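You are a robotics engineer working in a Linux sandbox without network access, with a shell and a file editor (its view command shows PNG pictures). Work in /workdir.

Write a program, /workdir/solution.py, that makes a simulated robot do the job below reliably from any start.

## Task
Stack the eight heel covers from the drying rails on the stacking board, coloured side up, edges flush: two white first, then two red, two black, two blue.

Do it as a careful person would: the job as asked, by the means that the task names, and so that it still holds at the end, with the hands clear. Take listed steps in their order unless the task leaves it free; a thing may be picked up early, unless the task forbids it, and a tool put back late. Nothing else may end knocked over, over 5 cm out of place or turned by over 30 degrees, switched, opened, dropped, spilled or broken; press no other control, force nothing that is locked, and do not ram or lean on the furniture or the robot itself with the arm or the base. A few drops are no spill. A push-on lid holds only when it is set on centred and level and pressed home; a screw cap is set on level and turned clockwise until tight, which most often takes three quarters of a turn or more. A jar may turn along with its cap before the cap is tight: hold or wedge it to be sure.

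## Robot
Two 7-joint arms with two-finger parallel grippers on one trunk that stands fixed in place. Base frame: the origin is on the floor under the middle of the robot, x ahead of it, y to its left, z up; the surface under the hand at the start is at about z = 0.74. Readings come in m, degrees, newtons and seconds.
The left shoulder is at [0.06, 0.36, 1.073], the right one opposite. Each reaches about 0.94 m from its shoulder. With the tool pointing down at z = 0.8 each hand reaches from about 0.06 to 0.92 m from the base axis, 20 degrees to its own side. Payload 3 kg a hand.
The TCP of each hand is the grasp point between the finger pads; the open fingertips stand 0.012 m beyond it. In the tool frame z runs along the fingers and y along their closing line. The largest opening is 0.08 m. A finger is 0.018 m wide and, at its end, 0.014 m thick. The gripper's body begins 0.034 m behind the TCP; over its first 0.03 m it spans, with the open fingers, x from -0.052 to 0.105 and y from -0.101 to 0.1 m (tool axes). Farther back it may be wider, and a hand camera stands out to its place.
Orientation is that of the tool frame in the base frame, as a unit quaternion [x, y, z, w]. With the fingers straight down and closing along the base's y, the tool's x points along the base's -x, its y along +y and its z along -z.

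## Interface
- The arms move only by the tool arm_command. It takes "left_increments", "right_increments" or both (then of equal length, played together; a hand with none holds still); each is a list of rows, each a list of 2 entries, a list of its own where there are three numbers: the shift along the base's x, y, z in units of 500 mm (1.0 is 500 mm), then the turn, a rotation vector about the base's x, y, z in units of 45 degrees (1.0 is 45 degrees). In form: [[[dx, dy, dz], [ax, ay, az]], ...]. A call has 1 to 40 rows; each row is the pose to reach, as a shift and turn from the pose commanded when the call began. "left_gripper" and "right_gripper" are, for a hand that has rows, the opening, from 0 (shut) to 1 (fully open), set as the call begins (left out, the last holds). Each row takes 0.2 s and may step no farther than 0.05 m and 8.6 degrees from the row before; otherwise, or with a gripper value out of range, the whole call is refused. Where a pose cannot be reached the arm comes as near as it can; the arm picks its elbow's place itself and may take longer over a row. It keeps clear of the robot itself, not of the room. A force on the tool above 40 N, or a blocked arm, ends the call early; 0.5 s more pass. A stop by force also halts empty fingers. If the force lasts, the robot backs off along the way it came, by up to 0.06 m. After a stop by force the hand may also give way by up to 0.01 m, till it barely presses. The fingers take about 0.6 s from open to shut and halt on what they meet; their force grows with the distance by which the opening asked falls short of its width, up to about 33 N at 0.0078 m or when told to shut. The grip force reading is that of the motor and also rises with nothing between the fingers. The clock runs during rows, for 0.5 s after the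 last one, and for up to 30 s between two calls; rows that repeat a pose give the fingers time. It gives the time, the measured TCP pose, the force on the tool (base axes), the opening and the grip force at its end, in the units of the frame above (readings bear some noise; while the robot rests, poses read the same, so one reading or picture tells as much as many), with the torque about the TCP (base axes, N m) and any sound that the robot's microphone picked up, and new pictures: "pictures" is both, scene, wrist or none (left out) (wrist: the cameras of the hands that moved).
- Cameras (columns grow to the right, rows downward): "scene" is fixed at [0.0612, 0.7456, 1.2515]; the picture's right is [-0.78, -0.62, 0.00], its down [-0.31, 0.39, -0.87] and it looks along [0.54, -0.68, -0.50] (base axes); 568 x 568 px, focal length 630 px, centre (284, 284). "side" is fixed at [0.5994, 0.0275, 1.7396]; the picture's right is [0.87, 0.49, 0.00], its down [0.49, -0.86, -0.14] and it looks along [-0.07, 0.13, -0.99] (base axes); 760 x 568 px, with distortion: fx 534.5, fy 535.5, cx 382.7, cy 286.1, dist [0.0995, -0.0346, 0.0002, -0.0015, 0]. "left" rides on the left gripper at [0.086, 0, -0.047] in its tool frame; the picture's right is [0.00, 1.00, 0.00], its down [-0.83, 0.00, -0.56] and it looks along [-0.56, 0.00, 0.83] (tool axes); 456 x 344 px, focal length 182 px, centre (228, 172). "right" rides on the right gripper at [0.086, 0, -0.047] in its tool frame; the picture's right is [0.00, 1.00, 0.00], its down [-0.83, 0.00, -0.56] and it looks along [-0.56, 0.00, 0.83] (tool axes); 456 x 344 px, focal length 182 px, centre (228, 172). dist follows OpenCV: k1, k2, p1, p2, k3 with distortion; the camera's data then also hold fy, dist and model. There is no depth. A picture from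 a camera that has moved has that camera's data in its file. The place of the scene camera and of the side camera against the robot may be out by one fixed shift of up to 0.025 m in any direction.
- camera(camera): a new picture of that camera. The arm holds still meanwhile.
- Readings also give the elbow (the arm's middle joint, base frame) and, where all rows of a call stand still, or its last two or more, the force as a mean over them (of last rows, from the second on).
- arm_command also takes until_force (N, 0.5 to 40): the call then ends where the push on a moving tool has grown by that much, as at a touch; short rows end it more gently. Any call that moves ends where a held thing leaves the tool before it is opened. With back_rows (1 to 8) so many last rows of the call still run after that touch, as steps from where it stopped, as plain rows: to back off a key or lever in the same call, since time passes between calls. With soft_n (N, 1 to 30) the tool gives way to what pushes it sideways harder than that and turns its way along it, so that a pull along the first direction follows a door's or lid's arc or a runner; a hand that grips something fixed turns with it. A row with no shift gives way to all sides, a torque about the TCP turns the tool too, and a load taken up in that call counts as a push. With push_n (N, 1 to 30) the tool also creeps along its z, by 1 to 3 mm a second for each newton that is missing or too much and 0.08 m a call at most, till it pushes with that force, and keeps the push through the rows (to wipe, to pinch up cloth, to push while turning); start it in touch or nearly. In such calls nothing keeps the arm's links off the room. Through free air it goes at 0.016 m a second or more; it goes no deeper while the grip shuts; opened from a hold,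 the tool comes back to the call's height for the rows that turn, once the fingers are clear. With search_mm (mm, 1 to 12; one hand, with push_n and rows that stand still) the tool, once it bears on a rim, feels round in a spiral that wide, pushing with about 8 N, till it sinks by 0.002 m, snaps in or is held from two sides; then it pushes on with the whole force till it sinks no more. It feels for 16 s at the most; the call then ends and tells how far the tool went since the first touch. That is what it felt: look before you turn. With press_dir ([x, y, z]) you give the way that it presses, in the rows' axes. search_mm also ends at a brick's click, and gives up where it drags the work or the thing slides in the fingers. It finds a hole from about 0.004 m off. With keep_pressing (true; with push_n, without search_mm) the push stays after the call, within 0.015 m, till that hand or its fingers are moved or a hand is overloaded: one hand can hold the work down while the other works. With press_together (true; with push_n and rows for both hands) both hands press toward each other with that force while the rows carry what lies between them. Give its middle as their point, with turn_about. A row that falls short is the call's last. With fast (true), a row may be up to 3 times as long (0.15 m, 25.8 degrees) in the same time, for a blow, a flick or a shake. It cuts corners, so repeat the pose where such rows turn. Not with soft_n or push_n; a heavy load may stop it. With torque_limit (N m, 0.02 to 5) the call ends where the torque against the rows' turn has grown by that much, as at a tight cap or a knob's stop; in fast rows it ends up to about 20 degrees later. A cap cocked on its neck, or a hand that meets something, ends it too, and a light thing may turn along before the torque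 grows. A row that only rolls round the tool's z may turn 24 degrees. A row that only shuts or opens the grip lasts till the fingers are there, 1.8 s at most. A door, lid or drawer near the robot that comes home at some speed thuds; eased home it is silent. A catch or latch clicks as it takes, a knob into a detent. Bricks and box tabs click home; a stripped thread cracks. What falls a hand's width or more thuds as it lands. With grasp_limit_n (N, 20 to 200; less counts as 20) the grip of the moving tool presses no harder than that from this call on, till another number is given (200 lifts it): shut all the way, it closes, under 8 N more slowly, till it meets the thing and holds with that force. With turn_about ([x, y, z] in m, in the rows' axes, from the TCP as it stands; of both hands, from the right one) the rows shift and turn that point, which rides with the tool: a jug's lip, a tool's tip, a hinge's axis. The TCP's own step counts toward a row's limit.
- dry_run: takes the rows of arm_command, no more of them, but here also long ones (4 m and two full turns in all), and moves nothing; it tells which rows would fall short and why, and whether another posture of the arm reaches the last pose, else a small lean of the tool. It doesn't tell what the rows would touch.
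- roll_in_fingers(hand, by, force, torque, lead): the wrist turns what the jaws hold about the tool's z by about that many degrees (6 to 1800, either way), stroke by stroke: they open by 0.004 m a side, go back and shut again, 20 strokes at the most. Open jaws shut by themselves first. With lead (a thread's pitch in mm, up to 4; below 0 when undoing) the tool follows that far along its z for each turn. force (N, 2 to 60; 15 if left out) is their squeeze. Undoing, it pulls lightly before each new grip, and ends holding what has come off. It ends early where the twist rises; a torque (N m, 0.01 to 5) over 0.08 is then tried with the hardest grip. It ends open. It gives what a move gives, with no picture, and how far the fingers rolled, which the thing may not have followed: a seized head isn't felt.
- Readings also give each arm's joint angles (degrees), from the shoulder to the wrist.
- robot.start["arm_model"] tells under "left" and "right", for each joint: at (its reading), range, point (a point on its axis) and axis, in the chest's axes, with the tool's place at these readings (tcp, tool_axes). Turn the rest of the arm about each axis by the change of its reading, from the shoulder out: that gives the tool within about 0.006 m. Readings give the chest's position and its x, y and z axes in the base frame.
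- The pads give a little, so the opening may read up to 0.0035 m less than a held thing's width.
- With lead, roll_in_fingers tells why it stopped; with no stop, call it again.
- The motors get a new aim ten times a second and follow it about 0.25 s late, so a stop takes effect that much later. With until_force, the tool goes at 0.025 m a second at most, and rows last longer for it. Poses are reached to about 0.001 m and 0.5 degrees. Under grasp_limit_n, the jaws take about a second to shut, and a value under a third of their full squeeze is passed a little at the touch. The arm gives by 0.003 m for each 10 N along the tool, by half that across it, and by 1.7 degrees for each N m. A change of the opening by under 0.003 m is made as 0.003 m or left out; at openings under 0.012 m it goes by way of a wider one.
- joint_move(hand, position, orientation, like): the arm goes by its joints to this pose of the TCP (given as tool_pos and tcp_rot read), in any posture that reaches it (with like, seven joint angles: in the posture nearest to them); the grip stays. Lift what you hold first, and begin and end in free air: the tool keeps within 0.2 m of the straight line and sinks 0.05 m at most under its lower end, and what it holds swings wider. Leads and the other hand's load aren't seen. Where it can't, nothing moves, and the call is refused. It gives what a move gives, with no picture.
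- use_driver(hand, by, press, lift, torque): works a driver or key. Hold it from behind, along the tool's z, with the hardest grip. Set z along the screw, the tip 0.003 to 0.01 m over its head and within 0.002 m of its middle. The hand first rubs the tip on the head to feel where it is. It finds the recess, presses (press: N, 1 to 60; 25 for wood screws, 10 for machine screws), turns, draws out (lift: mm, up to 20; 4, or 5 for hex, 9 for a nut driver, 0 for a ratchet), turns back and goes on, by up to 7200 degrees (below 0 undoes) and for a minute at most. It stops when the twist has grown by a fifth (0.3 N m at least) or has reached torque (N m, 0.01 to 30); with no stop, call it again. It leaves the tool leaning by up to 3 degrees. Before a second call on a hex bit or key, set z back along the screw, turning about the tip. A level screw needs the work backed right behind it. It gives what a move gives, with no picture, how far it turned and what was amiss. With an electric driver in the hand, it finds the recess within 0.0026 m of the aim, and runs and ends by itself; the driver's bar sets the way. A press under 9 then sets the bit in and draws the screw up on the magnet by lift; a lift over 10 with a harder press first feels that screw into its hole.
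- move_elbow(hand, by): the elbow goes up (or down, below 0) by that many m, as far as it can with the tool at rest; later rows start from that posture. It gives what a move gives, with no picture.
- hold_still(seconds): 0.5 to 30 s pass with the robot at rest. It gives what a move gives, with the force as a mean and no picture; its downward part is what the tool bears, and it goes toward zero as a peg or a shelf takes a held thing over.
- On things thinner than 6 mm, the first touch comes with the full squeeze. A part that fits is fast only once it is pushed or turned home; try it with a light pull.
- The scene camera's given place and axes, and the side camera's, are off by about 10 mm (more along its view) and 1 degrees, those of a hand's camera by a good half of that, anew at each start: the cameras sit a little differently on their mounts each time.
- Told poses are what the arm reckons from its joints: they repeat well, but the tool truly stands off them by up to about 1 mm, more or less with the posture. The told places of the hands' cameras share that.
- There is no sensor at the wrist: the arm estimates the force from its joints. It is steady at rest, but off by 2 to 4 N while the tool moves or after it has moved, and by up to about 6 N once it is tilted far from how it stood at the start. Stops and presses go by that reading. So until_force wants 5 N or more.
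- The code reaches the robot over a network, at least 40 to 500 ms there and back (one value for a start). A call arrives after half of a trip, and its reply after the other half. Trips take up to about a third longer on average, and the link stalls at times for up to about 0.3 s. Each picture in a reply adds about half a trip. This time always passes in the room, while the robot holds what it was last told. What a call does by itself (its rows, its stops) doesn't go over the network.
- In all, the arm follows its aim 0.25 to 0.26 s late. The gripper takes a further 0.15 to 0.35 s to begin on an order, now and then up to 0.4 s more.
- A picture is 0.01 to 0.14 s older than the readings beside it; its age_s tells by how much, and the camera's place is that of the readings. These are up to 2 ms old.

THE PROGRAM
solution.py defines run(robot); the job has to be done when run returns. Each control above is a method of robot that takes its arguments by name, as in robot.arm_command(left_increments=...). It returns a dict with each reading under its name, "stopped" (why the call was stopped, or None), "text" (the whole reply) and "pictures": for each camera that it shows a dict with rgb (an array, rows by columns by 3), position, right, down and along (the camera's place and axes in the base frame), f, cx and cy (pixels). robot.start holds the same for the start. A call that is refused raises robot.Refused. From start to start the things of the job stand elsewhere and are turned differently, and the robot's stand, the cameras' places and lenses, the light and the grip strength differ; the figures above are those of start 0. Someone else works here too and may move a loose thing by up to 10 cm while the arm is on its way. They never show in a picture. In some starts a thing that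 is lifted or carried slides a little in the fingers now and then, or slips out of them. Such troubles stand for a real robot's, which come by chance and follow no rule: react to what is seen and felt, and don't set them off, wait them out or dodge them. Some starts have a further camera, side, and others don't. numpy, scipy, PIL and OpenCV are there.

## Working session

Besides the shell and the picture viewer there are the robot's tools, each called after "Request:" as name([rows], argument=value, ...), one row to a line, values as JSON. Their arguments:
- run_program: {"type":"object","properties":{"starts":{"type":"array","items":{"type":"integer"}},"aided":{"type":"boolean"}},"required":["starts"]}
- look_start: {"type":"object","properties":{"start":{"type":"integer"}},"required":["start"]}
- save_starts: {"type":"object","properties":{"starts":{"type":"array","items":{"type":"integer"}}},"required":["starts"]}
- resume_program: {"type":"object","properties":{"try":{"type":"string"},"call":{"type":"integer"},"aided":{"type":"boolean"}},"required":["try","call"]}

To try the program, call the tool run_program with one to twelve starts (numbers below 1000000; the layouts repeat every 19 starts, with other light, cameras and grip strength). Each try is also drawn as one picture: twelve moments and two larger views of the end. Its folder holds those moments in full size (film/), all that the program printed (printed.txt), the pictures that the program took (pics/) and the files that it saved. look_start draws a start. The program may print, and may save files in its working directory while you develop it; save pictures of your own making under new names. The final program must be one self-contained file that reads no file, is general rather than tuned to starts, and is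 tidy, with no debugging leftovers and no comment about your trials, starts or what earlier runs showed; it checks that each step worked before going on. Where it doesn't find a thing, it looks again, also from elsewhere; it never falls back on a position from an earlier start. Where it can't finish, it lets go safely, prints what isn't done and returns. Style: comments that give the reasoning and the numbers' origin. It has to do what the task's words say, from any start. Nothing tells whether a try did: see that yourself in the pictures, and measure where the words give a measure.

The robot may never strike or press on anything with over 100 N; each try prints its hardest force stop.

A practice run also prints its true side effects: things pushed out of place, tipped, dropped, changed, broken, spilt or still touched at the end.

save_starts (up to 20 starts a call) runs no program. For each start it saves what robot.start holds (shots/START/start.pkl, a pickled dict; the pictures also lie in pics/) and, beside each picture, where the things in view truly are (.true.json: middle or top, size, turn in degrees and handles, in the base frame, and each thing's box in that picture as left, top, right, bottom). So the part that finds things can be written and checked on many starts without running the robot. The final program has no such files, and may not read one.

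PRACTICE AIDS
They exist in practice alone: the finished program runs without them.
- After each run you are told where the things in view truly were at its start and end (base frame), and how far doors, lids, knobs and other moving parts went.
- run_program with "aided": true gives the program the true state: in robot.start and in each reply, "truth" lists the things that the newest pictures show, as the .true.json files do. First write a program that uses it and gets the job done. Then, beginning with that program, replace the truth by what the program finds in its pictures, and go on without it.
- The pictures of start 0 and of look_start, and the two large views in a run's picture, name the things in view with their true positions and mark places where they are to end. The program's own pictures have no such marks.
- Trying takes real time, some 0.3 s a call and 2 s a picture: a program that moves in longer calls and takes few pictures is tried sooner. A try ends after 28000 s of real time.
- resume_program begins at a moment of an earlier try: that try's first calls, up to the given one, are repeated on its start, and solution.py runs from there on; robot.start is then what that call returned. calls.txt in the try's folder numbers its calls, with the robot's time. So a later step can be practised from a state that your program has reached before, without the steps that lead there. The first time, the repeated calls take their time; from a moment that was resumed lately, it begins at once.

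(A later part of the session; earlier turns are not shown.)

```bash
    ahead = view.project(place_points(pose, EDGE + NORMAL[:, ::-1] * [-1e-4, 1e-4])) - at
    outward = view.project(place_points(pose, EDGE + NORMAL * 1e-4)) - at
    normal = ahead[:, ::-1] * [-1, 1] / (np.linalg.norm(ahead, axis=1, keepdims=True) + 1e-12)
    normal *= np.sign((normal * outward).sum(1, keepdims=True))
    step = 0.25
    offsets = np.arange(-reach - 2, reach + 2.01, step)
    pixels = at[:, None] + offsets[None, :, None] * normal[:, None]
    tangent = normal[:, None, ::-1] * [-1, 1]
    profile = sum(view.sample(pixels + k * tangent) for k in (-1, 0, 1)) / 3  # averaged against grain
    r, g, b = np.moveaxis(profile, 2, 0)
    if colour == "wood":
        strength = gaussian_filter1d(r + g, 4, axis=1, order=2) * 3
    elif colour == "black":
        # Any change of colour counts, but less so once the way out has crossed something bright.
        brighter = r + g + b - np.median((r + g + b)[:, :6], axis=1, keepdims=True)
        strength = np.linalg.norm(gaussian_filter1d(profile, 3, axis=1, order=1), axis=2)
        strength /= 1 + (np.maximum.accumulate(brighter, 1) / 150) ** 2
    else:
        # Each measure is high on that leather, and low on wood, bench and the other leathers.
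        measure = {"red": r - g - np.abs(g - b), "blue": b - (r + g) / 2, "white": b}[colour]
        strength = -gaussian_filter1d(measure, 3, axis=1, order=1)
    strength[:, :7] = strength[:, -7:] = 0
    rows = np.arange(len(at))
    k = (strength * np.exp(-0.5 * (offsets / reach) ** 2)).argmax(1).clip(2, len(offsets) - 3)
    for _ in range(2):  # climb to the very peak, which the weighting shifts a little
        k = (k + np.argmax([strength[rows, k + d] for d in (-1, 0, 1)], axis=0) - 1).clip(2, len(offsets) - 3)
    left, peak, right = (strength[rows, k + d] for d in (-1, 0, 1))
    offset = offsets[k] + step * np.clip(0.5 * (left - right) / np.minimum(left - 2 * peak + right, -1e-9), -1, 1)
    seen = view.shows(pixels[:, ::4]).all(1) & (peak > 0.7) & (np.abs(offset) < reach)
    return seen, at + offset[:, None] * normal, normal


def edge_errors(view, pose, seen, pixels, normals):
    return ((view.project(place_points(pose, EDGE[seen])) - pixels[seen]) * normals[seen]).sum(1)


def fit(view, guess, colour, spread, reaches=(12, 7, 4, 2.5, 2), under=None):
    """Refine a pose on the picture's edges. Gives it and the share of the outline that agrees within a pixel.

    under: the pose of a cover of the same colour beneath it, against which no edge can show.
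    """
    spread = np.r_[spread, 0.3]  # the last unknown: by how many pixels glare swells the contour
    shift, pose = np.zeros(8), guess

    def errors(s):
        return edge_errors(view, guess + (s * spread)[:7], seen, pixels, normals) + s[7] * spread[7]

    def residuals(s):
        e = errors(s) / max(0.3, reach / 6)
        return np.r_[np.sign(e) * np.sqrt(np.log1p(e * e)), s]  # Cauchy loss: stray edges count little

    for reach in reaches:
        hidden = np.zeros(len(EDGE), bool) if under is None else overlies(pose, under)
        seen, pixels, normals = find_edges(view, pose, colour, reach)
        seen &= ~hidden
        if seen.sum() < 20:
            return guess, 0.0
        shift = least_squares(residuals, shift, method="lm", x_scale=1.0, max_nfev=200).x
        pose = guess + (shift * spread)[:7]
    return pose, float((np.abs(errors(shift)) < 1.0).sum() / (~hidden).sum())


def best_fit(view, guess, colour, spread, under=None):
    """The pose of a contour of that colour that lies within 4 cm of the guess, or None."""
    def tried(start):
        pose, share = fit(view, start, colour, spread, under=under)
        return share * (face_colour(view, pose) == colour), pose

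    fits = [tried(guess)]
    if fits[0][0] < 0.85:
        fits += [tried(rough) for rough in search(view, guess[Z], guess[:2], (0.04, 0.04), 4)]
    share, pose = max(fits, key=lambda f: f[0])
    return pose if share > 0.65 else None


def contours(view, heights):
    """Colour and pose of every cover, and of the drawn outline, that a view from high up shows."""
    fits = []
    for z in heights:
        for rough in search(view, z, view.tcp[:2] + [0.04, 0], (0.16, 0.24), 12):
            colour = face_colour(view, rough)
            if colour:
                pose, share = fit(view, rough, colour, STRAYED, (5, 3, 2, 2))
                if share > 0.65 and face_colour(view, pose) == colour:
                    fits.append((share, colour, pose))
    found = []
    for _, colour, pose in sorted(fits, key=lambda f: -f[0]):
        if all(colour != c or np.linalg.norm(pose[:2] - p[:2]) > 0.03 for c, p in found):
            found.append((colour, pose))
    return found


def calibrate(views, guess):
    """A camera's true mount, from views of the drawn outline, whose height is known.

    Gives the mount and the outline's pose, or None if the views do not agree.
    """
    spread = np.array([0.006] * 3 + [0.012] * 3)  # about what the mounts are said to be off
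    # First fit each view on its own, since the told camera poses are too far off for a joint start.
    edges = []
    for view in views:
        fits = [fit(view, rough, "wood", [0.01, 0.01, 0.1, 0.01, 0.02, 0.02, 1e-6], (9, 6, 4, 2.5))
                for rough in search(view, guess[Z], guess[:2], (0.03, 0.03), 4)]
        if not fits:
            return None
        edges.append(find_edges(view, max(fits, key=lambda f: f[1])[0], "wood", 2))

    def errors(x):
        for view in views:
            view.set_mount(x[:6] * spread)
        pose = guess + np.r_[x[6:9] * 0.01, np.zeros(4)]
        return pose, [edge_errors(view, pose, *e) for view, e in zip(views, edges)]

    x = least_squares(lambda x: np.r_[np.concatenate(errors(x)[1]) / 0.4, x[:6]], np.zeros(9), loss="soft_l1").x
    pose, left_over = errors(x)
    if min((np.abs(e) < 1.0).sum() for e in left_over) < 0.7 * len(EDGE):
        return None
    return x[:6] * spread, pose


# ---------------------------------------------------------------------------------------------
# Moving a hand

def pointing_down(yaw):
    return Rot.from_euler("z", yaw) * Rot.from_quat([0, 1, 0, 0])


class Hand:
    """One arm, always with its fingers straight down, and its camera."""

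    def __init__(self, robot, side):
        self.robot, self.side = robot, side
        self.sign = 1 if side == "left" else -1
        self.mount = np.zeros(6)
        self.target = None  # the drawn outline in this hand's own reckoning, which is good to about 1 mm only
        self.reply = robot.start
        self.yaw = 0.0      # not wrapped: it also tells which way round the wrist is wound
        self.take_measured_pose()

    @property
    def measured(self):
        return np.array(self.reply[self.side + "_tool_pos"])

    @property
    def measured_turn(self):
        return Rot.from_quat(self.reply[self.side + "_tcp_rot"])

    def take_measured_pose(self):
        self.place, self.turn = self.measured, self.measured_turn
        self.yaw += (self.turn * pointing_down(self.yaw).inv()).as_rotvec()[2]

    def yaw_along(self, pose, turn=0.0):
        """A wrist angle that lines the hand up with a cover, either way round, and leaves room for a turn.

        The right wrist goes from about -65 to 200 degrees, the left one is its mirror image.
        """
        lowest = np.radians(-65) + max(0, self.sign * turn)
        return -self.sign * ((-self.sign * pose[YAW] - lowest) % np.pi + lowest)

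    def send(self, places, turns, gap=None, **options):
        """Play rows given as poses in the base frame."""
        options[self.side + "_increments"] = [
            [((p - self.place) / 0.5).tolist(), ((r * self.turn.inv()).as_rotvec(degrees=True) / 45).tolist()]
            for p, r in zip(places, turns)]
        if gap is not None:
            options[self.side + "_gripper"] = gap / 0.08
        self.reply = self.robot.arm_command(**options)
        self.place, self.turn = places[-1], turns[-1]

    def move(self, xy, z, yaw=None, step=0.035, rest=0, **options):
        """Go in a straight line, easing in and out. Tells whether the hand got there."""
        place, yaw = np.array([xy[0], xy[1], z]), self.yaw if yaw is None else yaw
        for _ in range(2):
            start, start_yaw = self.place, self.yaw
            lean = (self.turn * pointing_down(start_yaw).inv()).as_rotvec()
            # The eased path is up to pi/2 times as fast as its mean; a row may turn by 8.6 degrees.
            count = max(np.linalg.norm(place - start) / step,
                        (abs(yaw - start_yaw) + np.linalg.norm(lean)) / np.radians(8))
            count = max(1, int(np.ceil(count * np.pi / 2)))
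            shares = np.r_[0.5 - 0.5 * np.cos(np.pi * np.arange(1, count + 1) / count), np.ones(rest)]
            for part in np.array_split(shares, int(np.ceil(len(shares) / 40))):
                yaws = start_yaw + part * (yaw - start_yaw)
                self.send([start + s * (place - start) for s in part],
                          [Rot.from_rotvec(lean * (1 - s)) * pointing_down(a) for s, a in zip(part, yaws)], **options)
                self.yaw = yaws[-1]
                if self.reply["stopped"]:
                    self.take_measured_pose()  # after a stop, the robot counts from where it is
                    return False
            if np.linalg.norm(self.measured - place) < 1.5 * MM and \
                    (self.measured_turn * self.turn.inv()).magnitude() < np.radians(1.2):
                return True
            self.take_measured_pose()
        return False

    def set_gap(self, gap):
        self.send([self.place], [self.turn], gap)

    def rise(self, z=CARRY):
        if self.place[2] < z:
            self.move(self.place, z, step=0.012)

    def look(self, xy, z, yaw=None, **options):
        """A picture from rest; the rows that stand still let the picture's age do no harm."""
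        self.move(xy, z, yaw, rest=2, pictures="wrist", **options)
        if self.side not in self.reply["pictures"]:
            self.reply = self.robot.camera(camera=self.side)
        return View(self.reply, self.side, self.mount)

    def look_at(self, pose, turn=0.0, **options):
        """The view from straight above. Picking and laying both go by it, so its errors cancel."""
        return self.look(pose, pose[Z] + EYE, self.yaw_along(pose, turn), **options)

    def park(self):
        """Up and out to its own side, clear of the racks and of the other hand's work."""
        self.rise()
        self.move([0.42, self.sign * 0.46], 0.97, 0.0)


# ---------------------------------------------------------------------------------------------
# The job

@dataclass(eq=False)
class Cover:
    colour: str
    pose: np.ndarray   # where it was last seen
    rest: np.ndarray   # where it can be put down: the last place where it lay across the rails


def across_rails(pose):
    return abs(pose[Z] - RAILS - LEATHER) < 0.004 and abs(np.sin(pose[YAW])) < 0.35


class Job:
    def __init__(self, robot):
        self.right, self.left = Hand(robot, "right"), Hand(robot, "left")
        self.active = None   # the one hand that is over the work
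        self.loose = []      # the covers found that are not yet on the stack
        self.stacked = 0
        self.held = None

    def do(self):
        self.right.park()
        self.left.park()
        for hand in (self.left, self.right):
            self.get_ready(hand)
            self.survey(hand, self.rack_views(hand)[:1], [RAILS + LEATHER])
        # Nothing is begun until all is there.
        for hand in (self.right, self.left):
            if self.missing():
                self.survey(hand, self.rack_views(hand), until=lambda: not self.missing())
        if self.missing():
            raise Trouble("covers not found: " + ", ".join(self.missing()))
        while self.stacked < len(ORDER):
            # Of two covers of a colour, the one that spares a change of hands goes first.
            self.stack(min((c for c in self.loose if c.colour == ORDER[self.stacked]),
                           key=lambda c: self.hand_for(c) is not self.active))

    def use(self, hand):
        if self.active not in (None, hand):
            self.active.park()
        self.active = hand

    def hand_for(self, cover):
        return self.left if cover.rest[Y] > self.left.target[Y] else self.right

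    def missing(self):
        wanted = ORDER[self.stacked:]
        for cover in self.loose:
            if cover.colour in wanted:
                wanted.remove(cover.colour)
        return wanted

    def layer(self, hand, count):
        """The pose of the top face of a stack of so many covers."""
        return flat_pose(*hand.target[:3], hand.target[Z] + count * LEATHER)

    @property
    def top_colour(self):
        return ORDER[self.stacked - 1] if self.stacked else "wood"

    # Finding the board and the covers

    def find_stack(self, hand, colours):
        """Colour and rough pose of the stack or the bare outline: the contour with the board around it."""
        self.use(hand)
        hand.rise()
        known = [(h.target[:2], 0.92) for h in (hand, self.left) if h.target is not None][:1]
        for xy, z in known + [([x, y], 0.98) for y in (0.03, -0.10, 0.16) for x in (0.47, 0.57, 0.38)]:
            view = hand.look(xy, z, 0.0, gap=OPEN)
            for colour, pose in contours(view, [BOARD + self.stacked * LEATHER]):
                if colour in colours and board_around(view, pose, 0.008):
                    return colour, pose
        raise Trouble("the stacking board is not to be seen")

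    def get_ready(self, hand):
        """Feel the board's height, calibrate the hand's camera on the outline and take its pose."""
        for _ in range(3):
            pose = flat_pose(*self.find_stack(hand, ["wood"])[1][:3], BOARD)
            first = hand.look(pose, 0.90, 0.0)
            rough = search(first, BOARD, pose[:2], (0.03, 0.03), 1)
            if not rough:
                continue
            pose = rough[0]
            hand.move(pose, BOARD + TIP + 0.008, hand.yaw_along(pose))
            missed = hand.move(pose, BOARD + TIP - 0.006, step=0.003, until_force=TOUCH)
            pose[Z] = hand.measured[2] - TIP
            hand.rise()
            if missed or abs(pose[Z] - BOARD) > 0.003:
                continue
            # Shifts and turns to both sides tell the camera's place from its tilt.
            views = [hand.look(pose[:2] + shift, BOARD + height, np.radians(yaw), gap=0.08)
                     for shift, height, yaw in (([0.01, 0.04], 0.055, 0), ([-0.02, 0.01], 0.065, 55),
                                                ([-0.02, -0.01], 0.065, -55), ([0.01, -0.04], 0.055, 0))]
            result = calibrate([first] + views, pose)
            if result:
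                hand.mount, hand.target = result
                if self.aim(hand, hand.target):
                    return
        raise Trouble(f"the {hand.side} camera could not be calibrated")

    def aim(self, hand, rough):
        """Take the stack's exact pose as this hand's target. Tells whether it was seen."""
        for _ in range(3):
            guess = flat_pose(*rough[:3], hand.target[Z] + self.stacked * LEATHER)
            rough = best_fit(hand.look_at(guess, gap=OPEN), guess, self.top_colour, STACKED)
            if rough is None:
                return False
            if mismatch(rough, guess) < 0.005:
                hand.target[:3] = rough[:3]
                return True
        return False

    def aim_anew(self, hand):
        for _ in range(3):
            if self.aim(hand, self.find_stack(hand, [self.top_colour])[1]):
                return
        raise Trouble("the stack is not as it was left")

    def rack_views(self, hand):
        """Where to look from for this hand's covers. A rack reaches to about 0.4 m beside the board."""
        x, y = hand.target[:2]
        return [[min(x + dx, 0.62), y + hand.sign * dy] for dy in (0.27, 0.10, 0.38) for dx in (-0.03, -0.14, 0.05)]

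    def survey(self, hand, places, heights=(RAILS + LEATHER, BOARD, BENCH), until=lambda: False):
        """Look from high up and add the covers that are not yet known to the list."""
        self.use(hand)
        hand.rise()
        for xy in places:
            view = hand.look(xy, 0.98, 0.0, gap=OPEN)
            for colour, pose in contours(view, heights):
                known = [c.pose for c in self.loose if c.colour == colour]
                if colour == self.top_colour:
                    known.append(hand.target)
                if colour in self.missing() and all(mismatch(pose, p) > 0.02 for p in known):
                    self.loose.append(Cover(colour, pose, pose))
            if until():
                return

    def look_for(self, hand, cover):
        """Find a cover that is not where it was last seen."""
        self.loose.remove(cover)
        places = sorted(self.rack_views(hand), key=lambda xy: np.linalg.norm(xy - cover.pose[:2]))
        self.survey(hand, places, until=lambda: not self.missing())
        if self.missing():
            raise Trouble(f"a {cover.colour} cover is lost")
        cover.pose = self.loose.pop().pose
        self.loose.append(cover)

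    def locate(self, hand, cover):
        """Bring the hand over a cover and take its exact pose. Tells whether it was there."""
        hand.rise()
        for _ in range(3):
            guess = cover.pose.copy()
            if across_rails(guess):
                guess[Z:] = hand.target[Z] + RAILS - BOARD + LEATHER, 0, 0, 1.5 * MM  # the tips droop a little
            view = hand.look_at(guess, gap=OPEN)
            pose = best_fit(view, guess, cover.colour, LYING if across_rails(guess) else STRAYED)
            if pose is None:
                return False
            cover.pose = pose
            if mismatch(pose, guess) < 0.009:
                if across_rails(pose):
                    cover.rest = pose
                return True
        return False

    # Handling one cover

    def stack(self, cover):
        """Get one cover onto the stack. After any mishap it is looked for and taken up afresh."""
        hand = self.hand_for(cover)
        self.use(hand)
        for _ in range(10):
            if not self.locate(hand, cover):
                self.look_for(hand, cover)
                continue
            turn = wrap(hand.target[YAW] - cover.pose[YAW])
            if abs(turn) > np.pi / 2:
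                self.turn_round(hand, cover)
            elif self.pick(hand, cover, turn) and self.lay(hand, cover) and self.check_top(hand, cover):
                self.loose.remove(cover)
                self.stacked += 1
                return
        raise Trouble(f"a {cover.colour} cover could not be stacked")

    def pick(self, hand, cover, turn):
        """Take a cover by the edges of its waist and lift it. Tells whether it is held."""
        pose = cover.pose
        # Between the rails the fingertips go 3.5 mm below its face; elsewhere they meet what it lies on.
        if not hand.move(pose, pose[Z] + TIP - 3.5 * MM, hand.yaw_along(pose, turn), step=0.012, rest=2,
                         until_force=TOUCH):
            if hand.measured[2] - TIP > pose[Z] + 0.002:
                return False
            hand.move(pose, hand.measured[2] + 0.3 * MM)
        hand.set_gap(GRIP)
        self.held = cover
        self.grip_yaw, self.grip_pose = hand.yaw, pose
        if self.slide(hand, hand.look(pose, CARRY, step=0.012)) is None:
            self.put_back(hand)
        return self.held is not None

    def held_pose(self, hand, tcp):
        """Where the held cover is if it has not slid. Arched, its edges are level with the fingertips."""
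        return flat_pose(*tcp[:2], self.grip_pose[YAW] + (hand.yaw - self.grip_yaw) * OVERTURN, tcp[2] - TIP)

    def slide(self, hand, view):
        """By what x, y and yaw the held cover has slid; None if it is gone or too far off to be laid well.

        Neither the opening nor the grip force tells whether such soft leather is held.
        """
        guess = self.held_pose(hand, view.tcp)
        pose, share = fit(view, guess, self.held.colour, HELD, (14, 8, 4, 2.5))
        # The fingers and the picture's rim hide two fifths of the edge.
        if share < 0.36 or face_colour(view, pose) != self.held.colour or mismatch(pose, guess) > 0.008:
            return None
        return (pose - guess)[:3] * (mismatch(pose, guess) > 0.003)  # less than that is within the fit's error

    def put_back(self, hand, turn=0.0):
        """Lay the held cover on its place on the rails, turned by so much from how it was picked."""
        cover, yaw = self.held, self.grip_yaw + turn / OVERTURN
        hand.rise()
        hand.move(cover.rest, CARRY, yaw)
        depth = 3.5 * MM if across_rails(cover.rest) else 0
        hand.move(cover.rest, cover.rest[Z] + TIP - depth, step=0.012, rest=1)
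        hand.set_gap(OPEN)
        self.held = None
        cover.pose = cover.rest.copy()
        cover.pose[YAW] = wrap(self.grip_pose[YAW] + turn)

    def turn_round(self, hand, cover):
        """Leather that is turned by more than a quarter turn twists in the fingers and could not be laid
        exactly. So it is hung on the rails the other way round first, to be picked afresh."""
        if across_rails(cover.pose):
            turn = -hand.sign * np.pi
        else:
            turn = wrap(2 * (cover.rest[YAW] - cover.pose[YAW])) / 2
        if self.pick(hand, cover, turn):
            self.put_back(hand, turn)

    def lay(self, hand, cover):
        """Carry the held cover to the stack and lay it on top. If anything is amiss, it is put back."""
        top = self.layer(hand, self.stacked)
        yaw = self.grip_yaw + wrap(top[YAW] - self.grip_pose[YAW]) / OVERTURN
        # From beside the stack, where the held cover does not hide it, see that it has not been moved.
        # That side is the one away from the wall, unless both are much the same.
        beside = turn2(top[YAW]) @ [0, 0.07]
        beside *= -np.sign(beside[0]) if abs(beside[0]) > 0.015 else hand.sign * np.sign(beside[1])
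        view = hand.look(top[:2] + beside, CARRY, yaw)
        pose, share = fit(view, top, self.top_colour, STACKED, (7, 4, 2.5, 2))
        if share < 0.5 or mismatch(pose, top) > 0.004:
            self.put_back(hand)
            self.aim_anew(hand)
            return False
        slide = self.slide(hand, hand.look(top, CARRY))
        if slide is None or not hand.move(top[:2] - slide[:2], top[Z] + TIP + 0.5 * MM, yaw - slide[2],
                                          step=0.012, rest=2):
            self.put_back(hand)
            return False
        hand.set_gap(WIDE)
        self.held = None
        cover.pose = self.layer(hand, self.stacked + 1)
        self.square(hand)
        return True

    def square(self, hand):
        """With the fingertips just clear of the board, push the long edges of the stack into line."""
        hand.move(hand.target, hand.target[Z] + TIP + 0.4 * MM, step=0.004, rest=1)
        hand.set_gap(SQUARE)
        hand.set_gap(OPEN)

    def check_top(self, hand, cover):
        """See that the cover just laid is flush with the stack, and shift it if not."""
        wanted = self.layer(hand, self.stacked + 1)
        under = wanted if cover.colour == self.top_colour else None
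        for tries_left in range(3, -1, -1):
            view = hand.look(wanted, wanted[Z] + EYE, step=0.015)
            if not board_around(view, wanted, 0.004):
                raise Trouble("board moved")
            pose = best_fit(view, wanted, cover.colour, STACKED, under)
            if pose is None:
                return False
            if mismatch(pose, wanted) < FLUSH * (1 if tries_left else 1.5):
                return True
            if tries_left:
                self.shift_top(hand, pose, wanted)
        cover.pose = pose
        return False

    def shift_top(self, hand, pose, wanted):
        """Take the top cover alone, with the fingertips just above the next one, and move it into place."""
        z = wanted[Z] - LEATHER + TIP + 0.3 * MM
        yaw = hand.yaw + wrap(pose[YAW] - wanted[YAW])
        hand.move(pose, z + 0.01, yaw, step=0.015)
        hand.move(pose, z, step=0.004, rest=2)
        hand.set_gap(GRIP)
        hand.rise(z + 0.004)
        hand.move(wanted, z + 0.004, yaw + wrap(wanted[YAW] - pose[YAW]), step=0.004)
        hand.move(wanted, z, step=0.004, rest=1)
        hand.set_gap(WIDE)
        self.square(hand)

    def clear_hands(self):
        if self.held:
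            self.put_back(self.active)
        if self.active:
            self.active.park()


def run(robot):
    job = Job(robot)
    try:
        job.do()
        print("All eight covers are stacked.")
    except (Trouble, robot.Refused) as why:
        print(f"Not done ({why}). Still to be stacked: {', '.join(ORDER[job.stacked:])}.")
    job.clear_hands()
E
cat > tail.py <<'E'


# ======== development only ========
import pickle, traceback, time
class Logged:
    def __init__(s,r): s._r=r; s.log=[('start',{},r.start)]; s.start=r.start; s.Refused=r.Refused; s.notes=[]
    def __getattr__(s,n):
        f=getattr(s._r,n)
        def g(**k):
            o=f(**k); s.log.append((n,k,o))
            if o['stopped']: s.note('STOP',o['stopped'][:100])
            return o
        return g
    def note(s,*a): s.notes.append(f'[{len(s.log)-1}] '+' '.join(fmt(x) for x in a))
    def save(s):
        pickle.dump(s.log,open('log.pkl','wb')); open('notes.txt','w').write('\n'.join(s.notes)+'\n')
def fmt(x):
    if isinstance(x,np.ndarray):
        if x.shape==(7,): x=x*[1e3,1e3,57.296,1e3,57.296,57.296,1e3]
        elif x.shape==(3,): x=x*[1e3,1e3,57.296]
        else: x=x*1e3
        return '('+' '.join('%.1f'%v for v in x.ravel())+')'
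    if isinstance(x,(tuple,list)): return '['+' '.join(fmt(v) for v in x)+']'
    if isinstance(x,float): return '%.2f'%x
    if isinstance(x,Hand): return x.side
    if isinstance(x,Cover): return x.colour+fmt(x.pose)
    if isinstance(x,View) or callable(x): return ''
    return str(x)
def rel(p,ref):
    d=p-ref; d[:2]=turn2(-ref[YAW])@d[:2]; d[2]=wrap(d[2]); return d
def tpose(t):
    k=np.array(t['own_corners']); v=k[2]-k[1]+k[3]-k[0]; yaw=np.arctan2(v[1],v[0])
    c=(k[:,:2].sum(0)+np.array(t['centre'][:2]))/5+turn2(yaw)@[0,0.0100]
    return flat_pose(c[0],c[1],yaw,t['centre'][2])
R=None
def spy(owner,name,how='ret'):
    f=getattr(owner,name) if owner else globals()[name]
    def g(*a,**k):
        if how=='pre': R.note('>',name,*a[1:3])
        o=f(*a,**k)
        if how=='ret': R.note(name,'->',o)
        elif how=='fit' and traceback.extract_stack()[-2].name not in('contours','<listcomp>','calibrate'):
            R.note('   fit',traceback.extract_stack()[-2].name,a[2],rel(o[0],a[1]),o[1],'mm %.1f'%(1e3*mismatch(o[0],a[1])))
        return o
    if owner: setattr(owner,name,g)
    else: globals()[name]=g
for n in ('stack','aim_anew','look_for','put_back','shift_top','turn_round'): spy(Job,n,'pre')
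for n in ('find_stack','aim','locate','pick','lay','check_top'): spy(Job,n)
spy(None,'fit','fit'); spy(None,'contours'); spy(None,'calibrate')
real_run=run
def run(robot):
    global R
    R=Logged(robot)
    try: real_run(R)
    finally:
        R.note('clock',float(R.log[-1][2]['clock'])); R.save()
E
cat main.py tail.py > solution.py
cat > t1.py <<'E'
from main import *
import pickle,time,json,glob
for s in range(0,19,2):
    d=pickle.load(open(f'shots/{s}/start.pkl','rb'))
    v=View(d,'right',np.zeros(6)); t=time.time()
    f=contours(v,[0.762])
    print(s,round(time.time()-t,1),' '.join(f"{c}@{p[0]:.2f},{p[1]:.2f},{p[3]:.3f}/{np.degrees(p[2]):.0f}{'*' if board_around(v,p,0.008) else ''}" for c,p in f))
E
python t1.py
```

```text
0 1.6 white@0.55,-0.05,0.767/0 wood@0.53,0.10,0.755/174* red@0.55,-0.20,0.766/0 black@0.55,-0.12,0.768/-0 black@0.55,0.25,0.762/-1
2 1.7 wood@0.59,-0.00,0.753/-13* white@0.62,-0.14,0.781/7
4 1.5 white@0.55,-0.04,0.768/-0 wood@0.60,0.11,0.754/-141* black@0.55,0.26,0.762/-1 black@0.55,-0.12,0.763/0
6 1.3 white@0.64,-0.05,0.764/0 red@0.64,-0.20,0.765/0 wood@0.66,0.06,0.757/169* black@0.64,-0.13,0.763/1
8 1.6 white@0.54,-0.15,0.785/0 black@0.54,-0.24,0.763/1 black@0.55,0.16,0.771/0
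10 1.5 white@0.64,-0.10,0.767/0 red@0.64,-0.26,0.765/1 wood@0.57,0.05,0.757/131* black@0.64,-0.18,0.764/1
12 1.5 white@0.69,-0.05,0.773/0 wood@0.58,0.08,0.761/132* red@0.69,-0.21,0.772/0 black@0.69,-0.13,0.771/0
14 1.5 white@0.60,-0.15,0.763/-1 wood@0.51,-0.05,0.750/24* red@0.60,-0.31,0.761/0 black@0.60,-0.23,0.762/-1 black@0.60,0.15,0.761/-0
16 1.5 white@0.69,-0.15,0.771/0 red@0.69,-0.31,0.770/1 wood@0.62,-0.01,0.759/162* black@0.69,-0.23,0.770/1
18 1.6 wood@0.56,-0.04,0.761/0*
```

```bash
cd /workdir && wc -l main.py tail.py solution.py && python -c "import ast;ast.parse(open('solution.py').read());print('ok')" && grep -c truth main.py
```

```text
  770 main.py
   56 tail.py
  826 solution.py
 1652 total
ok
0
```

Request:
run_program(starts=[22,19], aided=true)

```text
start 22: the program ran to its end; ended at 413 s after 141 calls; force stops 0; side effects: none; picture: runs/009_start22/film.png
truly, at the start (base frame, m): heel cover middle [0.595, 0.295, 0.77], its own corners [[0.564, 0.317, 0.771], [0.538, 0.272, 0.77], [0.652, 0.272, 0.77], [0.626, 0.317, 0.771]], 100% lying open; heel cover middle [0.595, -0.157, 0.77], its own corners [[0.564, -0.135, 0.771], [0.538, -0.18, 0.77], [0.652, -0.18, 0.77], [0.626, -0.135, 0.771]], 100% lying open; heel cover middle [0.595, 0.373, 0.77], its own corners [[0.564, 0.395, 0.771], [0.538, 0.35, 0.77], [0.652, 0.35, 0.77], [0.626, 0.395, 0.771]], 100% lying open; heel cover middle [0.595, -0.313, 0.77], its own corners [[0.564, -0.291, 0.771], [0.538, -0.336, 0.77], [0.652, -0.336, 0.77], [0.626, -0.291, 0.771]], 100% lying open; heel cover middle [0.595, 0.139, 0.77], its own corners [[0.564, 0.161, 0.771], [0.538, 0.116, 0.77], [0.652, 0.116, 0.77], [0.626, 0.161, 0.771]], 100% lying open; heel cover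 middle [0.595, -0.235, 0.77], its own corners [[0.564, -0.213, 0.771], [0.538, -0.258, 0.77], [0.652, -0.258, 0.77], [0.626, -0.213, 0.771]], 100% lying open; heel cover middle [0.595, 0.217, 0.77], its own corners [[0.564, 0.239, 0.771], [0.538, 0.194, 0.77], [0.652, 0.194, 0.77], [0.626, 0.239, 0.771]], 100% lying open; heel cover middle [0.595, -0.391, 0.77], its own corners [[0.564, -0.369, 0.771], [0.538, -0.414, 0.77], [0.652, -0.414, 0.77], [0.626, -0.369, 0.771]], 100% lying open; stacking board middle [0.652, 0.006, 0.747], turned -60.0 degrees
truly, at the end (base frame, m): heel cover middle [0.601, 0.296, 0.771], its own corners [[0.563, 0.3, 0.772], [0.563, 0.247, 0.772], [0.662, 0.304, 0.77], [0.617, 0.331, 0.772]], 100% lying open; heel cover middle [0.602, 0.296, 0.77], its own corners [[0.564, 0.3, 0.771], [0.564, 0.248, 0.771], [0.663, 0.304, 0.769], [0.618, 0.331, 0.771]], 100% lying open; heel cover middle [0.595, 0.373, 0.77], its own corners [[0.564, 0.395, 0.771], [0.538, 0.35, 0.77], [0.652, 0.35, 0.77], [0.626, 0.395, 0.771]], 100% lying open; heel cover middle [0.595, -0.313, 0.77], its own corners [[0.564, -0.291, 0.771], [0.538, -0.336, 0.77], [0.652, -0.336, 0.77], [0.626, -0.291, 0.771]], 100% lying open; heel cover middle [0.595, 0.139, 0.77], its own corners [[0.564, 0.161, 0.771], [0.538, 0.116, 0.77], [0.652, 0.116, 0.77], [0.626, 0.161, 0.771]], 100% lying open; heel cover middle [0.595, -0.235, 0.77], its own corners [[0.564, -0.213, 0.771], [0.538, -0.258, 0.77], [0.652, -0.258, 0.77], [0.626, -0.213, 0.771]], 100% lying open; heel cover middle [0.595, 0.217, 0.77], its own corners [[0.564, 0.239, 0.771], [0.538, 0.194, 0.77], [0.652, 0.194, 0.77], [0.626, 0.239, 0.771]], 100% lying open; heel cover middle [0.595, -0.391, 0.77], its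 own corners [[0.564, -0.369, 0.771], [0.538, -0.414, 0.77], [0.652, -0.414, 0.77], [0.626, -0.369, 0.771]], 100% lying open; stacking board middle [0.654, 0.002, 0.747], turned -60.0 degrees; silver trim plate middle [0.415, 0.74, 0.744], turned -112.0 degrees; white block heel middle [0.349, 0.81, 0.762], turned -98.0 degrees; white block heel middle [0.264, 0.81, 0.762], turned -65.0 degrees
Not done (the stacking board is not to be seen). Still to be stacked: white, red, red, black, black, blue, blue.

start 19: the program ran to its end; ended at 593 s after 230 calls; force stops 0; side effects: none; picture: runs/009_start19/film.png
truly, at the start (base frame, m): heel cover middle [0.545, 0.394, 0.77], its own corners [[0.514, 0.417, 0.771], [0.488, 0.371, 0.77], [0.602, 0.371, 0.77], [0.576, 0.417, 0.771]], 100% lying open; heel cover middle [0.545, -0.058, 0.77], its own corners [[0.514, -0.035, 0.771], [0.488, -0.081, 0.77], [0.602, -0.081, 0.77], [0.576, -0.035, 0.771]], 100% lying open; heel cover middle [0.545, 0.472, 0.77], its own corners [[0.514, 0.495, 0.771], [0.488, 0.449, 0.77], [0.602, 0.449, 0.77], [0.576, 0.495, 0.771]], 100% lying open; heel cover middle [0.545, -0.214, 0.77], its own corners [[0.514, -0.191, 0.771], [0.488, -0.237, 0.77], [0.602, -0.237, 0.77], [0.576, -0.191, 0.771]], 100% lying open; heel cover middle [0.545, 0.238, 0.77], its own corners [[0.514, 0.261, 0.771], [0.488, 0.215, 0.77], [0.602, 0.215, 0.77], [0.576, 0.261, 0.771]], 100% lying open; heel cover middle [0.545, -0.136, 0.77], its own corners [[0.514, -0.113, 0.771], [0.488, -0.159, 0.77], [0.602, -0.159, 0.77], [0.576, -0.113, 0.771]], 100% lying open; heel cover middle [0.545, 0.316, 0.77], its own corners [[0.514, 0.339, 0.771], [0.488, 0.293, 0.77], [0.602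, 0.293, 0.77], [0.576, 0.339, 0.771]], 100% lying open; heel cover middle [0.545, -0.292, 0.77], its own corners [[0.514, -0.269, 0.771], [0.488, -0.315, 0.77], [0.602, -0.315, 0.77], [0.576, -0.269, 0.771]], 100% lying open; stacking board middle [0.527, 0.102, 0.747], turned 84.0 degrees
truly, at the end (base frame, m): heel cover middle [0.528, 0.103, 0.757], its own corners [[0.556, 0.078, 0.757], [0.587, 0.12, 0.757], [0.473, 0.132, 0.756], [0.495, 0.084, 0.757]], 100% lying open; heel cover middle [0.528, 0.103, 0.756], its own corners [[0.557, 0.078, 0.756], [0.587, 0.121, 0.756], [0.473, 0.131, 0.755], [0.495, 0.084, 0.756]], 100% lying open; heel cover middle [0.527, 0.103, 0.758], its own corners [[0.556, 0.078, 0.758], [0.587, 0.12, 0.758], [0.473, 0.133, 0.757], [0.494, 0.085, 0.758]], 100% lying open; heel cover middle [0.527, 0.103, 0.759], its own corners [[0.556, 0.078, 0.759], [0.587, 0.12, 0.758], [0.473, 0.133, 0.758], [0.494, 0.084, 0.759]], 100% lying open; heel cover middle [0.527, 0.103, 0.761], its own corners [[0.555, 0.077, 0.761], [0.587, 0.118, 0.761], [0.474, 0.133, 0.76], [0.493, 0.085, 0.761]], 100% lying open; heel cover middle [0.527, 0.103, 0.76], its own corners [[0.556, 0.077, 0.76], [0.587, 0.12, 0.76], [0.473, 0.133, 0.759], [0.494, 0.084, 0.76]], 100% lying open; heel cover middle [0.528, 0.104, 0.762], its own corners [[0.557, 0.078, 0.762], [0.588, 0.121, 0.762], [0.474, 0.132, 0.762], [0.495, 0.084, 0.762]], 100% lying open; heel cover middle [0.527, 0.104, 0.763], its own corners [[0.556, 0.079, 0.763], [0.586, 0.121, 0.763], [0.472, 0.133, 0.763], [0.494, 0.085, 0.763]], 100% lying open; stacking board middle [0.527, 0.1, 0.747], turned 84.0 degrees; silver trim plate middle [0.365, 0.84, 0.744], turned -112.0 degrees
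All eight covers are stacked.
```

```bash
cd /workdir && cut -c1-260 runs/009_start22/notes.txt | head -60; echo; grep -v "fit " runs/009_start19/notes.txt | cut -c1-100 | head -30; grep -E "fit (lay|slide)" runs/009_start19/notes.txt | cut -c1-110; grep -B1 check_top runs/009_start19/notes.txt | grep fit | cut -c1-110
```

```text
[3] contours -> [[white (598.8 -143.2 0.8 768.9 0.6 1.1 0.4)] [wood (649.4 20.9 30.8 759.8 0.8 1.1 -0.2)] [blue (600.4 242.9 -0.4 772.3 0.9 -1.0 2.2)] [black (606.0 165.2 -0.9 765.4 2.1 -1.7 3.6)]]
[3] find_stack -> [wood (649.4 20.9 30.8 759.8 0.8 1.1 -0.2)]
[6] STOP stopped in row 7 (left hand): the force on the tool changed by as much as was asked; the commanded p
[11] calibrate -> [(-5.6 -3.6 6.7 -3.9 -13.2 -5.0) (648.6 12.1 30.2 755.3 0.0 0.0 0.0)]
[12]    fit tried wood (0.1 -0.1 0.0 0.0 0.0 -0.0 -0.0) 0.98 mm 0.2
[12] aim -> True
[14] contours -> [[white (595.1 304.5 -0.2 770.8 0.5 0.3 1.0)] [blue (595.0 226.5 -0.3 771.5 -0.3 -0.7 1.1)] [red (595.2 382.4 0.1 771.1 -0.4 -0.2 0.7)] [black (594.7 147.0 0.2 767.8 0.7 -1.9 0.7)]]
[16] contours -> [[wood (648.7 6.4 30.5 754.5 0.7 0.0 0.0)] [white (596.4 -156.2 -0.1 765.8 1.1 -1.2 1.9)] [blue (600.3 230.3 -2.0 761.3 0.9 1.6 -0.0)]]
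[16] find_stack -> [wood (648.7 6.4 30.5 754.5 0.7 0.0 0.0)]
[19] STOP stopped in row 7 (right hand): the force on the tool changed by as much as was asked; the commanded 
[24] calibrate -> [(5.3 0.9 -1.1 4.4 -0.3 2.5) (648.2 12.0 30.2 755.3 0.0 0.0 0.0)]
[25]    fit tried wood (0.1 -0.1 0.1 0.0 0.0 -0.0 -0.0) 1.00 mm 0.3
[25] aim -> True
[27] contours -> [[white (595.9 -147.1 -0.5 770.7 0.7 0.3 1.0)] [red (595.3 -303.3 -0.4 771.5 -0.4 -0.0 1.3)] [blue (595.1 -381.8 -0.4 770.7 -0.1 -0.1 1.5)] [black (595.4 -225.4 -0.3 771.6 -0.0 0.5 1.5)] [wood (643.7 -0.0 30.3 766.4 2.8 2.5 1.4)]]
[27] > stack white(595.9 -147.1 -0.5 770.7 0.7 0.3 1.0)
[28]    fit tried white (-0.8 -0.2 0.4 0.0 0.3 -0.3 0.1) 1.00 mm 1.0
[28] locate -> True
[31]    fit slide white (-0.5 -0.1 -0.3 0.4 -1.1 -5.4 1.8) 0.53 mm 0.8
[31] pick -> True
[32]    fit lay wood (-0.4 -0.1 0.0 0.0 0.0 -0.0 -0.0) 0.79 mm 0.4
[33]    fit slide white (-0.7 0.6 -0.9 1.5 -0.1 -4.7 1.1) 0.54 mm 2.0
[38] lay -> True
[39]    fit tried white (-1.2 -0.3 -4.0 0.0 0.0 -0.0 -0.0) 0.97 mm 5.9
[39] > shift_top right (647.5 11.0 26.3 756.3 0.0 -0.0 -0.0)
[50]    fit tried white (0.4 -0.2 -0.2 0.0 0.0 -0.0 -0.0) 1.00 mm 0.6
[50] check_top -> True
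[50] > stack white(595.1 304.5 -0.2 770.8 0.5 0.3 1.0)
[53]    fit tried white (-0.1 0.3 0.1 -0.1 0.3 -0.2 -0.1) 0.99 mm 0.5
[53] locate -> True
[56]    fit slide white (0.2 0.4 0.2 0.7 -0.3 -5.9 2.7) 0.53 mm 0.7
[56] pick -> True
[57]    fit lay white (0.3 -0.4 -0.3 0.0 0.0 -0.0 -0.0) 0.90 mm 0.8
[58]    fit slide white (-0.4 0.5 -0.5 1.5 0.8 -4.6 1.7) 0.49 mm 1.3
[63] lay -> True
[64]    fit tried white (-1.0 6.2 0.9 0.0 0.0 0.0 -0.0) 1.00 mm 7.4
[64] > shift_top left (644.7 16.9 31.2 757.4 0.0 0.0 -0.0)
[75]    fit tried white (2.5 -0.2 -2.5 0.0 0.0 -0.0 -0.0) 0.98 mm 3.7
[75] > shift_top left (651.0 13.2 27.8 757.4 0.0 -0.0 -0.0)
[86]    fit tried white (-1.4 -0.6 -0.4 0.0 0.0 -0.0 -0.0) 0.96 mm 1.9
[86] > shift_top left (647.9 10.8 29.9 757.4 0.0 -0.0 -0.0)
[97]    fit tried white (0.1 -7.1 -0.2 -0.0 -0.0 0.0 0.0) 0.87 mm 7.3
[97] check_top -> False
[99]    fit tried white (-2.0 1.4 -0.6 3.8 -2.3 0.1 0.6) 0.86 mm 3.1
[99] locate -> True
[102]    fit slide white (0.0 0.0 0.0 0.0 0.0 0.0 0.0) 0.00 mm 0.0
[102] > put_back left
[106] pick -> False
[109]    fit tried white (0.0 0.0 0.0 0.0 0.0 0.0 0.0) 0.00 mm 0.0
[109]    fit tried white (6.6 -0.7 0.6 -0.2 -4.4 23.7 -4.4) 0.18 mm 7.1
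[109]    fit tried white (-2.0 -6.0 1.6 -3.4 2.5 21.0 -7.4) 0.17 mm 8.1
[109]    fit tried white (-2.3 -0.5 2.0 6.1 15.1 -13.4 -2.1) 0.30 mm 3.4
[109]    fit tried white (-0.2 3.3 -0.1 -7.0 -8.5 17.0 -4.2) 0.28 mm 3.5
[109] locate -> False
[109] > look_for left white(595.1 304.8 29.5 771.3 0.3 -0.2 1.4)
[110] contours -> [[blue (594.9 226.6 -0.1 770.5 0.0 0.0 0.9)] [red (595.2 382.8 0.1 770.9 -0.3 -0.5 1.0)] [black (595.1 148.3 -0.8 769.8 -0.9 -0.6 0.7)]]
[111] contours -> [[blue (595.1 226.3 -0.1 770.5 0.1 0.3 1.1)] [red (595.4 382.6 0.0 771.1 -0.2 -0.7 1.3)] [black (594.6 145.3 1.6 764.0 2.5 -1.7 0.2)]]
[112] contours -> [[blue (595.4 225.9 -0.2 770.9 -0.2 -0.0 0.8)] [red (596.1 382.5 -0.1 770.0 0.4 -0.2 1.2)] [black (639.1 127.6 -10.3 734.1 4.2 -24.5 4.2)] [black (596.1 146.4 0.4 767.6 1.1 -4.9 2.4)]]
[113] contours -> [[blue (594.7 226.0 -0.1 770.7 0.1 -0.7 1.5)] [red (595.1 382.6 -0.1 770.5 -0.0 -0.8 1.0)]]
[114] contours -> [[blue (595.0 225.9 -0.4 770.6 -0.3 -0.2 1.0)] [red (595.2 382.7 -0.1 771.3 -0.2 -0.5 0.9)]]
[115] contours -> [[blue (594.7 225.4 -0.1 770.7 0.0 -1.0 1.4)] [red (595.4 381.9 -0.1 770.8 0.4 -0.8 2.3)] [blue (621.9 203.2 0.2 736.2 3.6 -3.7 3.6)]]

[3] contours -> [[wood (527.8 92.9 174.5 759.3 -0.6 0.3 -0.2)] [white (549.5 -50.1 1.2 774.4 0.4 -0.
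[3] find_stack -> [wood (527.8 92.9 174.5 759.3 -0.6 0.3 -0.2)]
[6] STOP stopped in row 7 (left hand): the force on the tool changed by as much as was asked; the co
[11] calibrate -> [(3.3 -5.4 3.6 -1.8 -4.8 12.6) (525.9 94.5 174.0 755.0 0.0 0.0 0.0)]
[12] aim -> True
[14] contours -> [[white (545.2 404.8 0.1 770.3 0.6 0.1 1.7)] [blue (545.0 326.7 0.2 770.7 -0.2 -0.1
[16] contours -> [[white (539.3 -51.6 0.9 771.1 0.3 -0.4 1.3)] [wood (518.8 91.2 174.5 757.0 -0.7 -1
[16] find_stack -> [wood (518.8 91.2 174.5 757.0 -0.7 -1.1 0.2)]
[19] STOP stopped in row 7 (right hand): the force on the tool changed by as much as was asked; the 
[24] calibrate -> [(5.3 4.8 6.1 -1.3 -13.1 3.4) (526.4 93.8 174.0 755.5 0.0 0.0 0.0)]
[25] aim -> True
[27] contours -> [[white (545.0 -48.2 0.0 771.8 0.3 1.0 0.4)] [red (545.6 -204.1 0.1 771.2 0.1 -1.1 
[27] > stack white(545.0 -48.2 0.0 771.8 0.3 1.0 0.4)
[28] locate -> True
[28] > turn_round right white(545.1 -48.1 0.1 771.4 0.2 -0.3 1.7)
[31] pick -> True
[31] > put_back right 3.14
[36] locate -> True
[39] pick -> True
[46] lay -> True
[47] check_top -> True
[47] > stack white(545.2 404.8 0.1 770.3 0.6 0.1 1.7)
[50] locate -> True
[50] > turn_round left white(544.6 404.7 0.2 771.4 0.2 -0.1 1.6)
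[53] pick -> True
[53] > put_back left -3.14
[58] locate -> True
[61] pick -> True
[68] lay -> True
[69] check_top -> True
[31]    fit slide white (0.4 0.4 -0.4 0.5 -0.1 -5.5 2.2) 0.52 mm 1.0
[39]    fit slide white (-0.2 0.5 0.5 0.2 -0.3 -4.3 1.6) 0.54 mm 1.2
[40]    fit lay wood (-0.1 -0.2 0.2 0.0 -0.0 0.0 -0.0) 1.00 mm 0.4
[41]    fit slide white (-0.0 0.7 0.1 -1.2 -1.6 -7.8 2.6) 0.51 mm 0.9
[53]    fit slide white (-0.4 0.7 -0.8 0.8 -0.6 -4.3 1.7) 0.53 mm 1.8
[61]    fit slide white (-0.0 1.0 -0.6 -0.8 0.0 -7.1 2.8) 0.57 mm 1.7
[62]    fit lay white (-0.8 -0.2 0.4 0.0 -0.0 -0.0 -0.0) 0.86 mm 1.0
[63]    fit slide white (-0.0 0.4 0.1 -0.9 0.5 -5.3 1.5) 0.48 mm 0.5
[74]    fit slide red (-0.3 -0.2 -1.3 0.9 -0.7 -2.9 1.5) 0.54 mm 1.9
[82]    fit slide red (0.3 0.6 0.3 -0.4 0.4 -4.6 1.8) 0.57 mm 1.1
[83]    fit lay white (-0.9 0.5 1.4 -0.0 0.0 0.0 0.0) 0.85 mm 2.3
[84]    fit slide red (-0.2 0.4 0.4 0.2 0.3 -4.7 1.8) 0.56 mm 0.9
[96]    fit slide red (0.2 -0.1 -1.0 1.2 -0.8 -3.2 1.6) 0.55 mm 1.3
[104]    fit slide red (0.2 0.4 0.3 -0.4 0.3 -4.3 1.6) 0.57 mm 0.8
[105]    fit lay red (0.3 0.5 0.3 -0.0 -0.0 -0.0 0.0) 1.00 mm 0.9
[106]    fit slide red (-0.1 -0.1 0.8 -0.7 0.3 -3.3 1.0) 0.53 mm 1.1
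[117]    fit slide black (0.3 0.2 -1.0 0.5 -0.3 -2.5 1.7) 0.55 mm 1.4
[125]    fit slide black (-0.3 0.1 0.9 -0.5 -0.2 -1.6 1.0) 0.53 mm 1.3
[126]    fit lay red (-0.1 2.2 0.5 -0.0 0.0 -0.0 0.0) 0.98 mm 2.8
[127]    fit slide black (-0.2 -0.4 2.1 0.2 -0.5 -0.3 -0.3) 0.52 mm 3.1
[150]    fit slide black (0.1 -0.5 -1.3 1.3 -1.0 -1.9 1.7) 0.53 mm 2.2
[158]    fit slide black (0.3 0.1 0.8 0.2 1.0 -2.3 1.5) 0.52 mm 1.2
[159]    fit lay black (-0.3 0.5 -0.4 0.0 -0.0 -0.0 -0.0) 0.84 mm 1.1
[160]    fit slide black (0.1 0.4 0.7 0.1 0.8 -2.7 1.5) 0.55 mm 1.3
[170]    fit slide blue (-0.4 -0.4 -1.0 1.1 -1.4 -2.2 2.3) 0.56 mm 1.8
[178]    fit slide blue (0.6 0.8 0.5 2.3 0.6 -3.2 3.7) 0.53 mm 1.6
[179]    fit lay black (0.0 0.0 0.2 -0.0 0.0 -0.0 -0.0) 0.83 mm 0.3
[180]    fit slide blue (0.3 1.0 0.0 1.5 0.1 -4.0 3.9) 0.55 mm 1.1
[213]    fit slide blue (-0.3 0.2 -0.5 -0.3 0.2 -5.6 1.5) 0.57 mm 0.9
[221]    fit slide blue (0.4 0.4 0.3 -0.7 -0.4 -4.1 2.1) 0.58 mm 0.9
[222]    fit lay blue (-0.8 1.3 0.2 0.0 -0.0 0.0 0.0) 0.92 mm 1.7
[223]    fit slide blue (0.0 0.2 0.2 -0.6 -0.6 -3.8 1.8) 0.57 mm 0.4
[47]    fit tried white (-0.2 -0.1 0.7 0.0 -0.0 -0.0 -0.0) 0.98 mm 1.0
[69]    fit tried white (-0.3 0.6 0.6 -0.0 0.0 0.0 0.0) 1.00 mm 1.4
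[90]    fit tried red (0.3 0.2 0.0 0.0 -0.0 0.0 -0.0) 1.00 mm 0.3
[112]    fit tried red (0.1 1.3 -0.1 -0.0 0.0 0.0 0.0) 0.98 mm 1.4
[144]    fit tried black (0.2 0.5 -0.5 -0.0 0.0 0.0 0.0) 0.93 mm 1.1
[166]    fit tried black (0.0 0.4 0.2 0.0 -0.0 0.0 -0.0) 0.92 mm 0.6
[208]    fit tried blue (-0.8 1.0 0.0 -0.0 0.0 0.0 0.0) 1.00 mm 1.4
[229]    fit tried blue (0.1 0.2 0.1 -0.0 0.0 0.0 0.0) 0.98 mm 0.3
```

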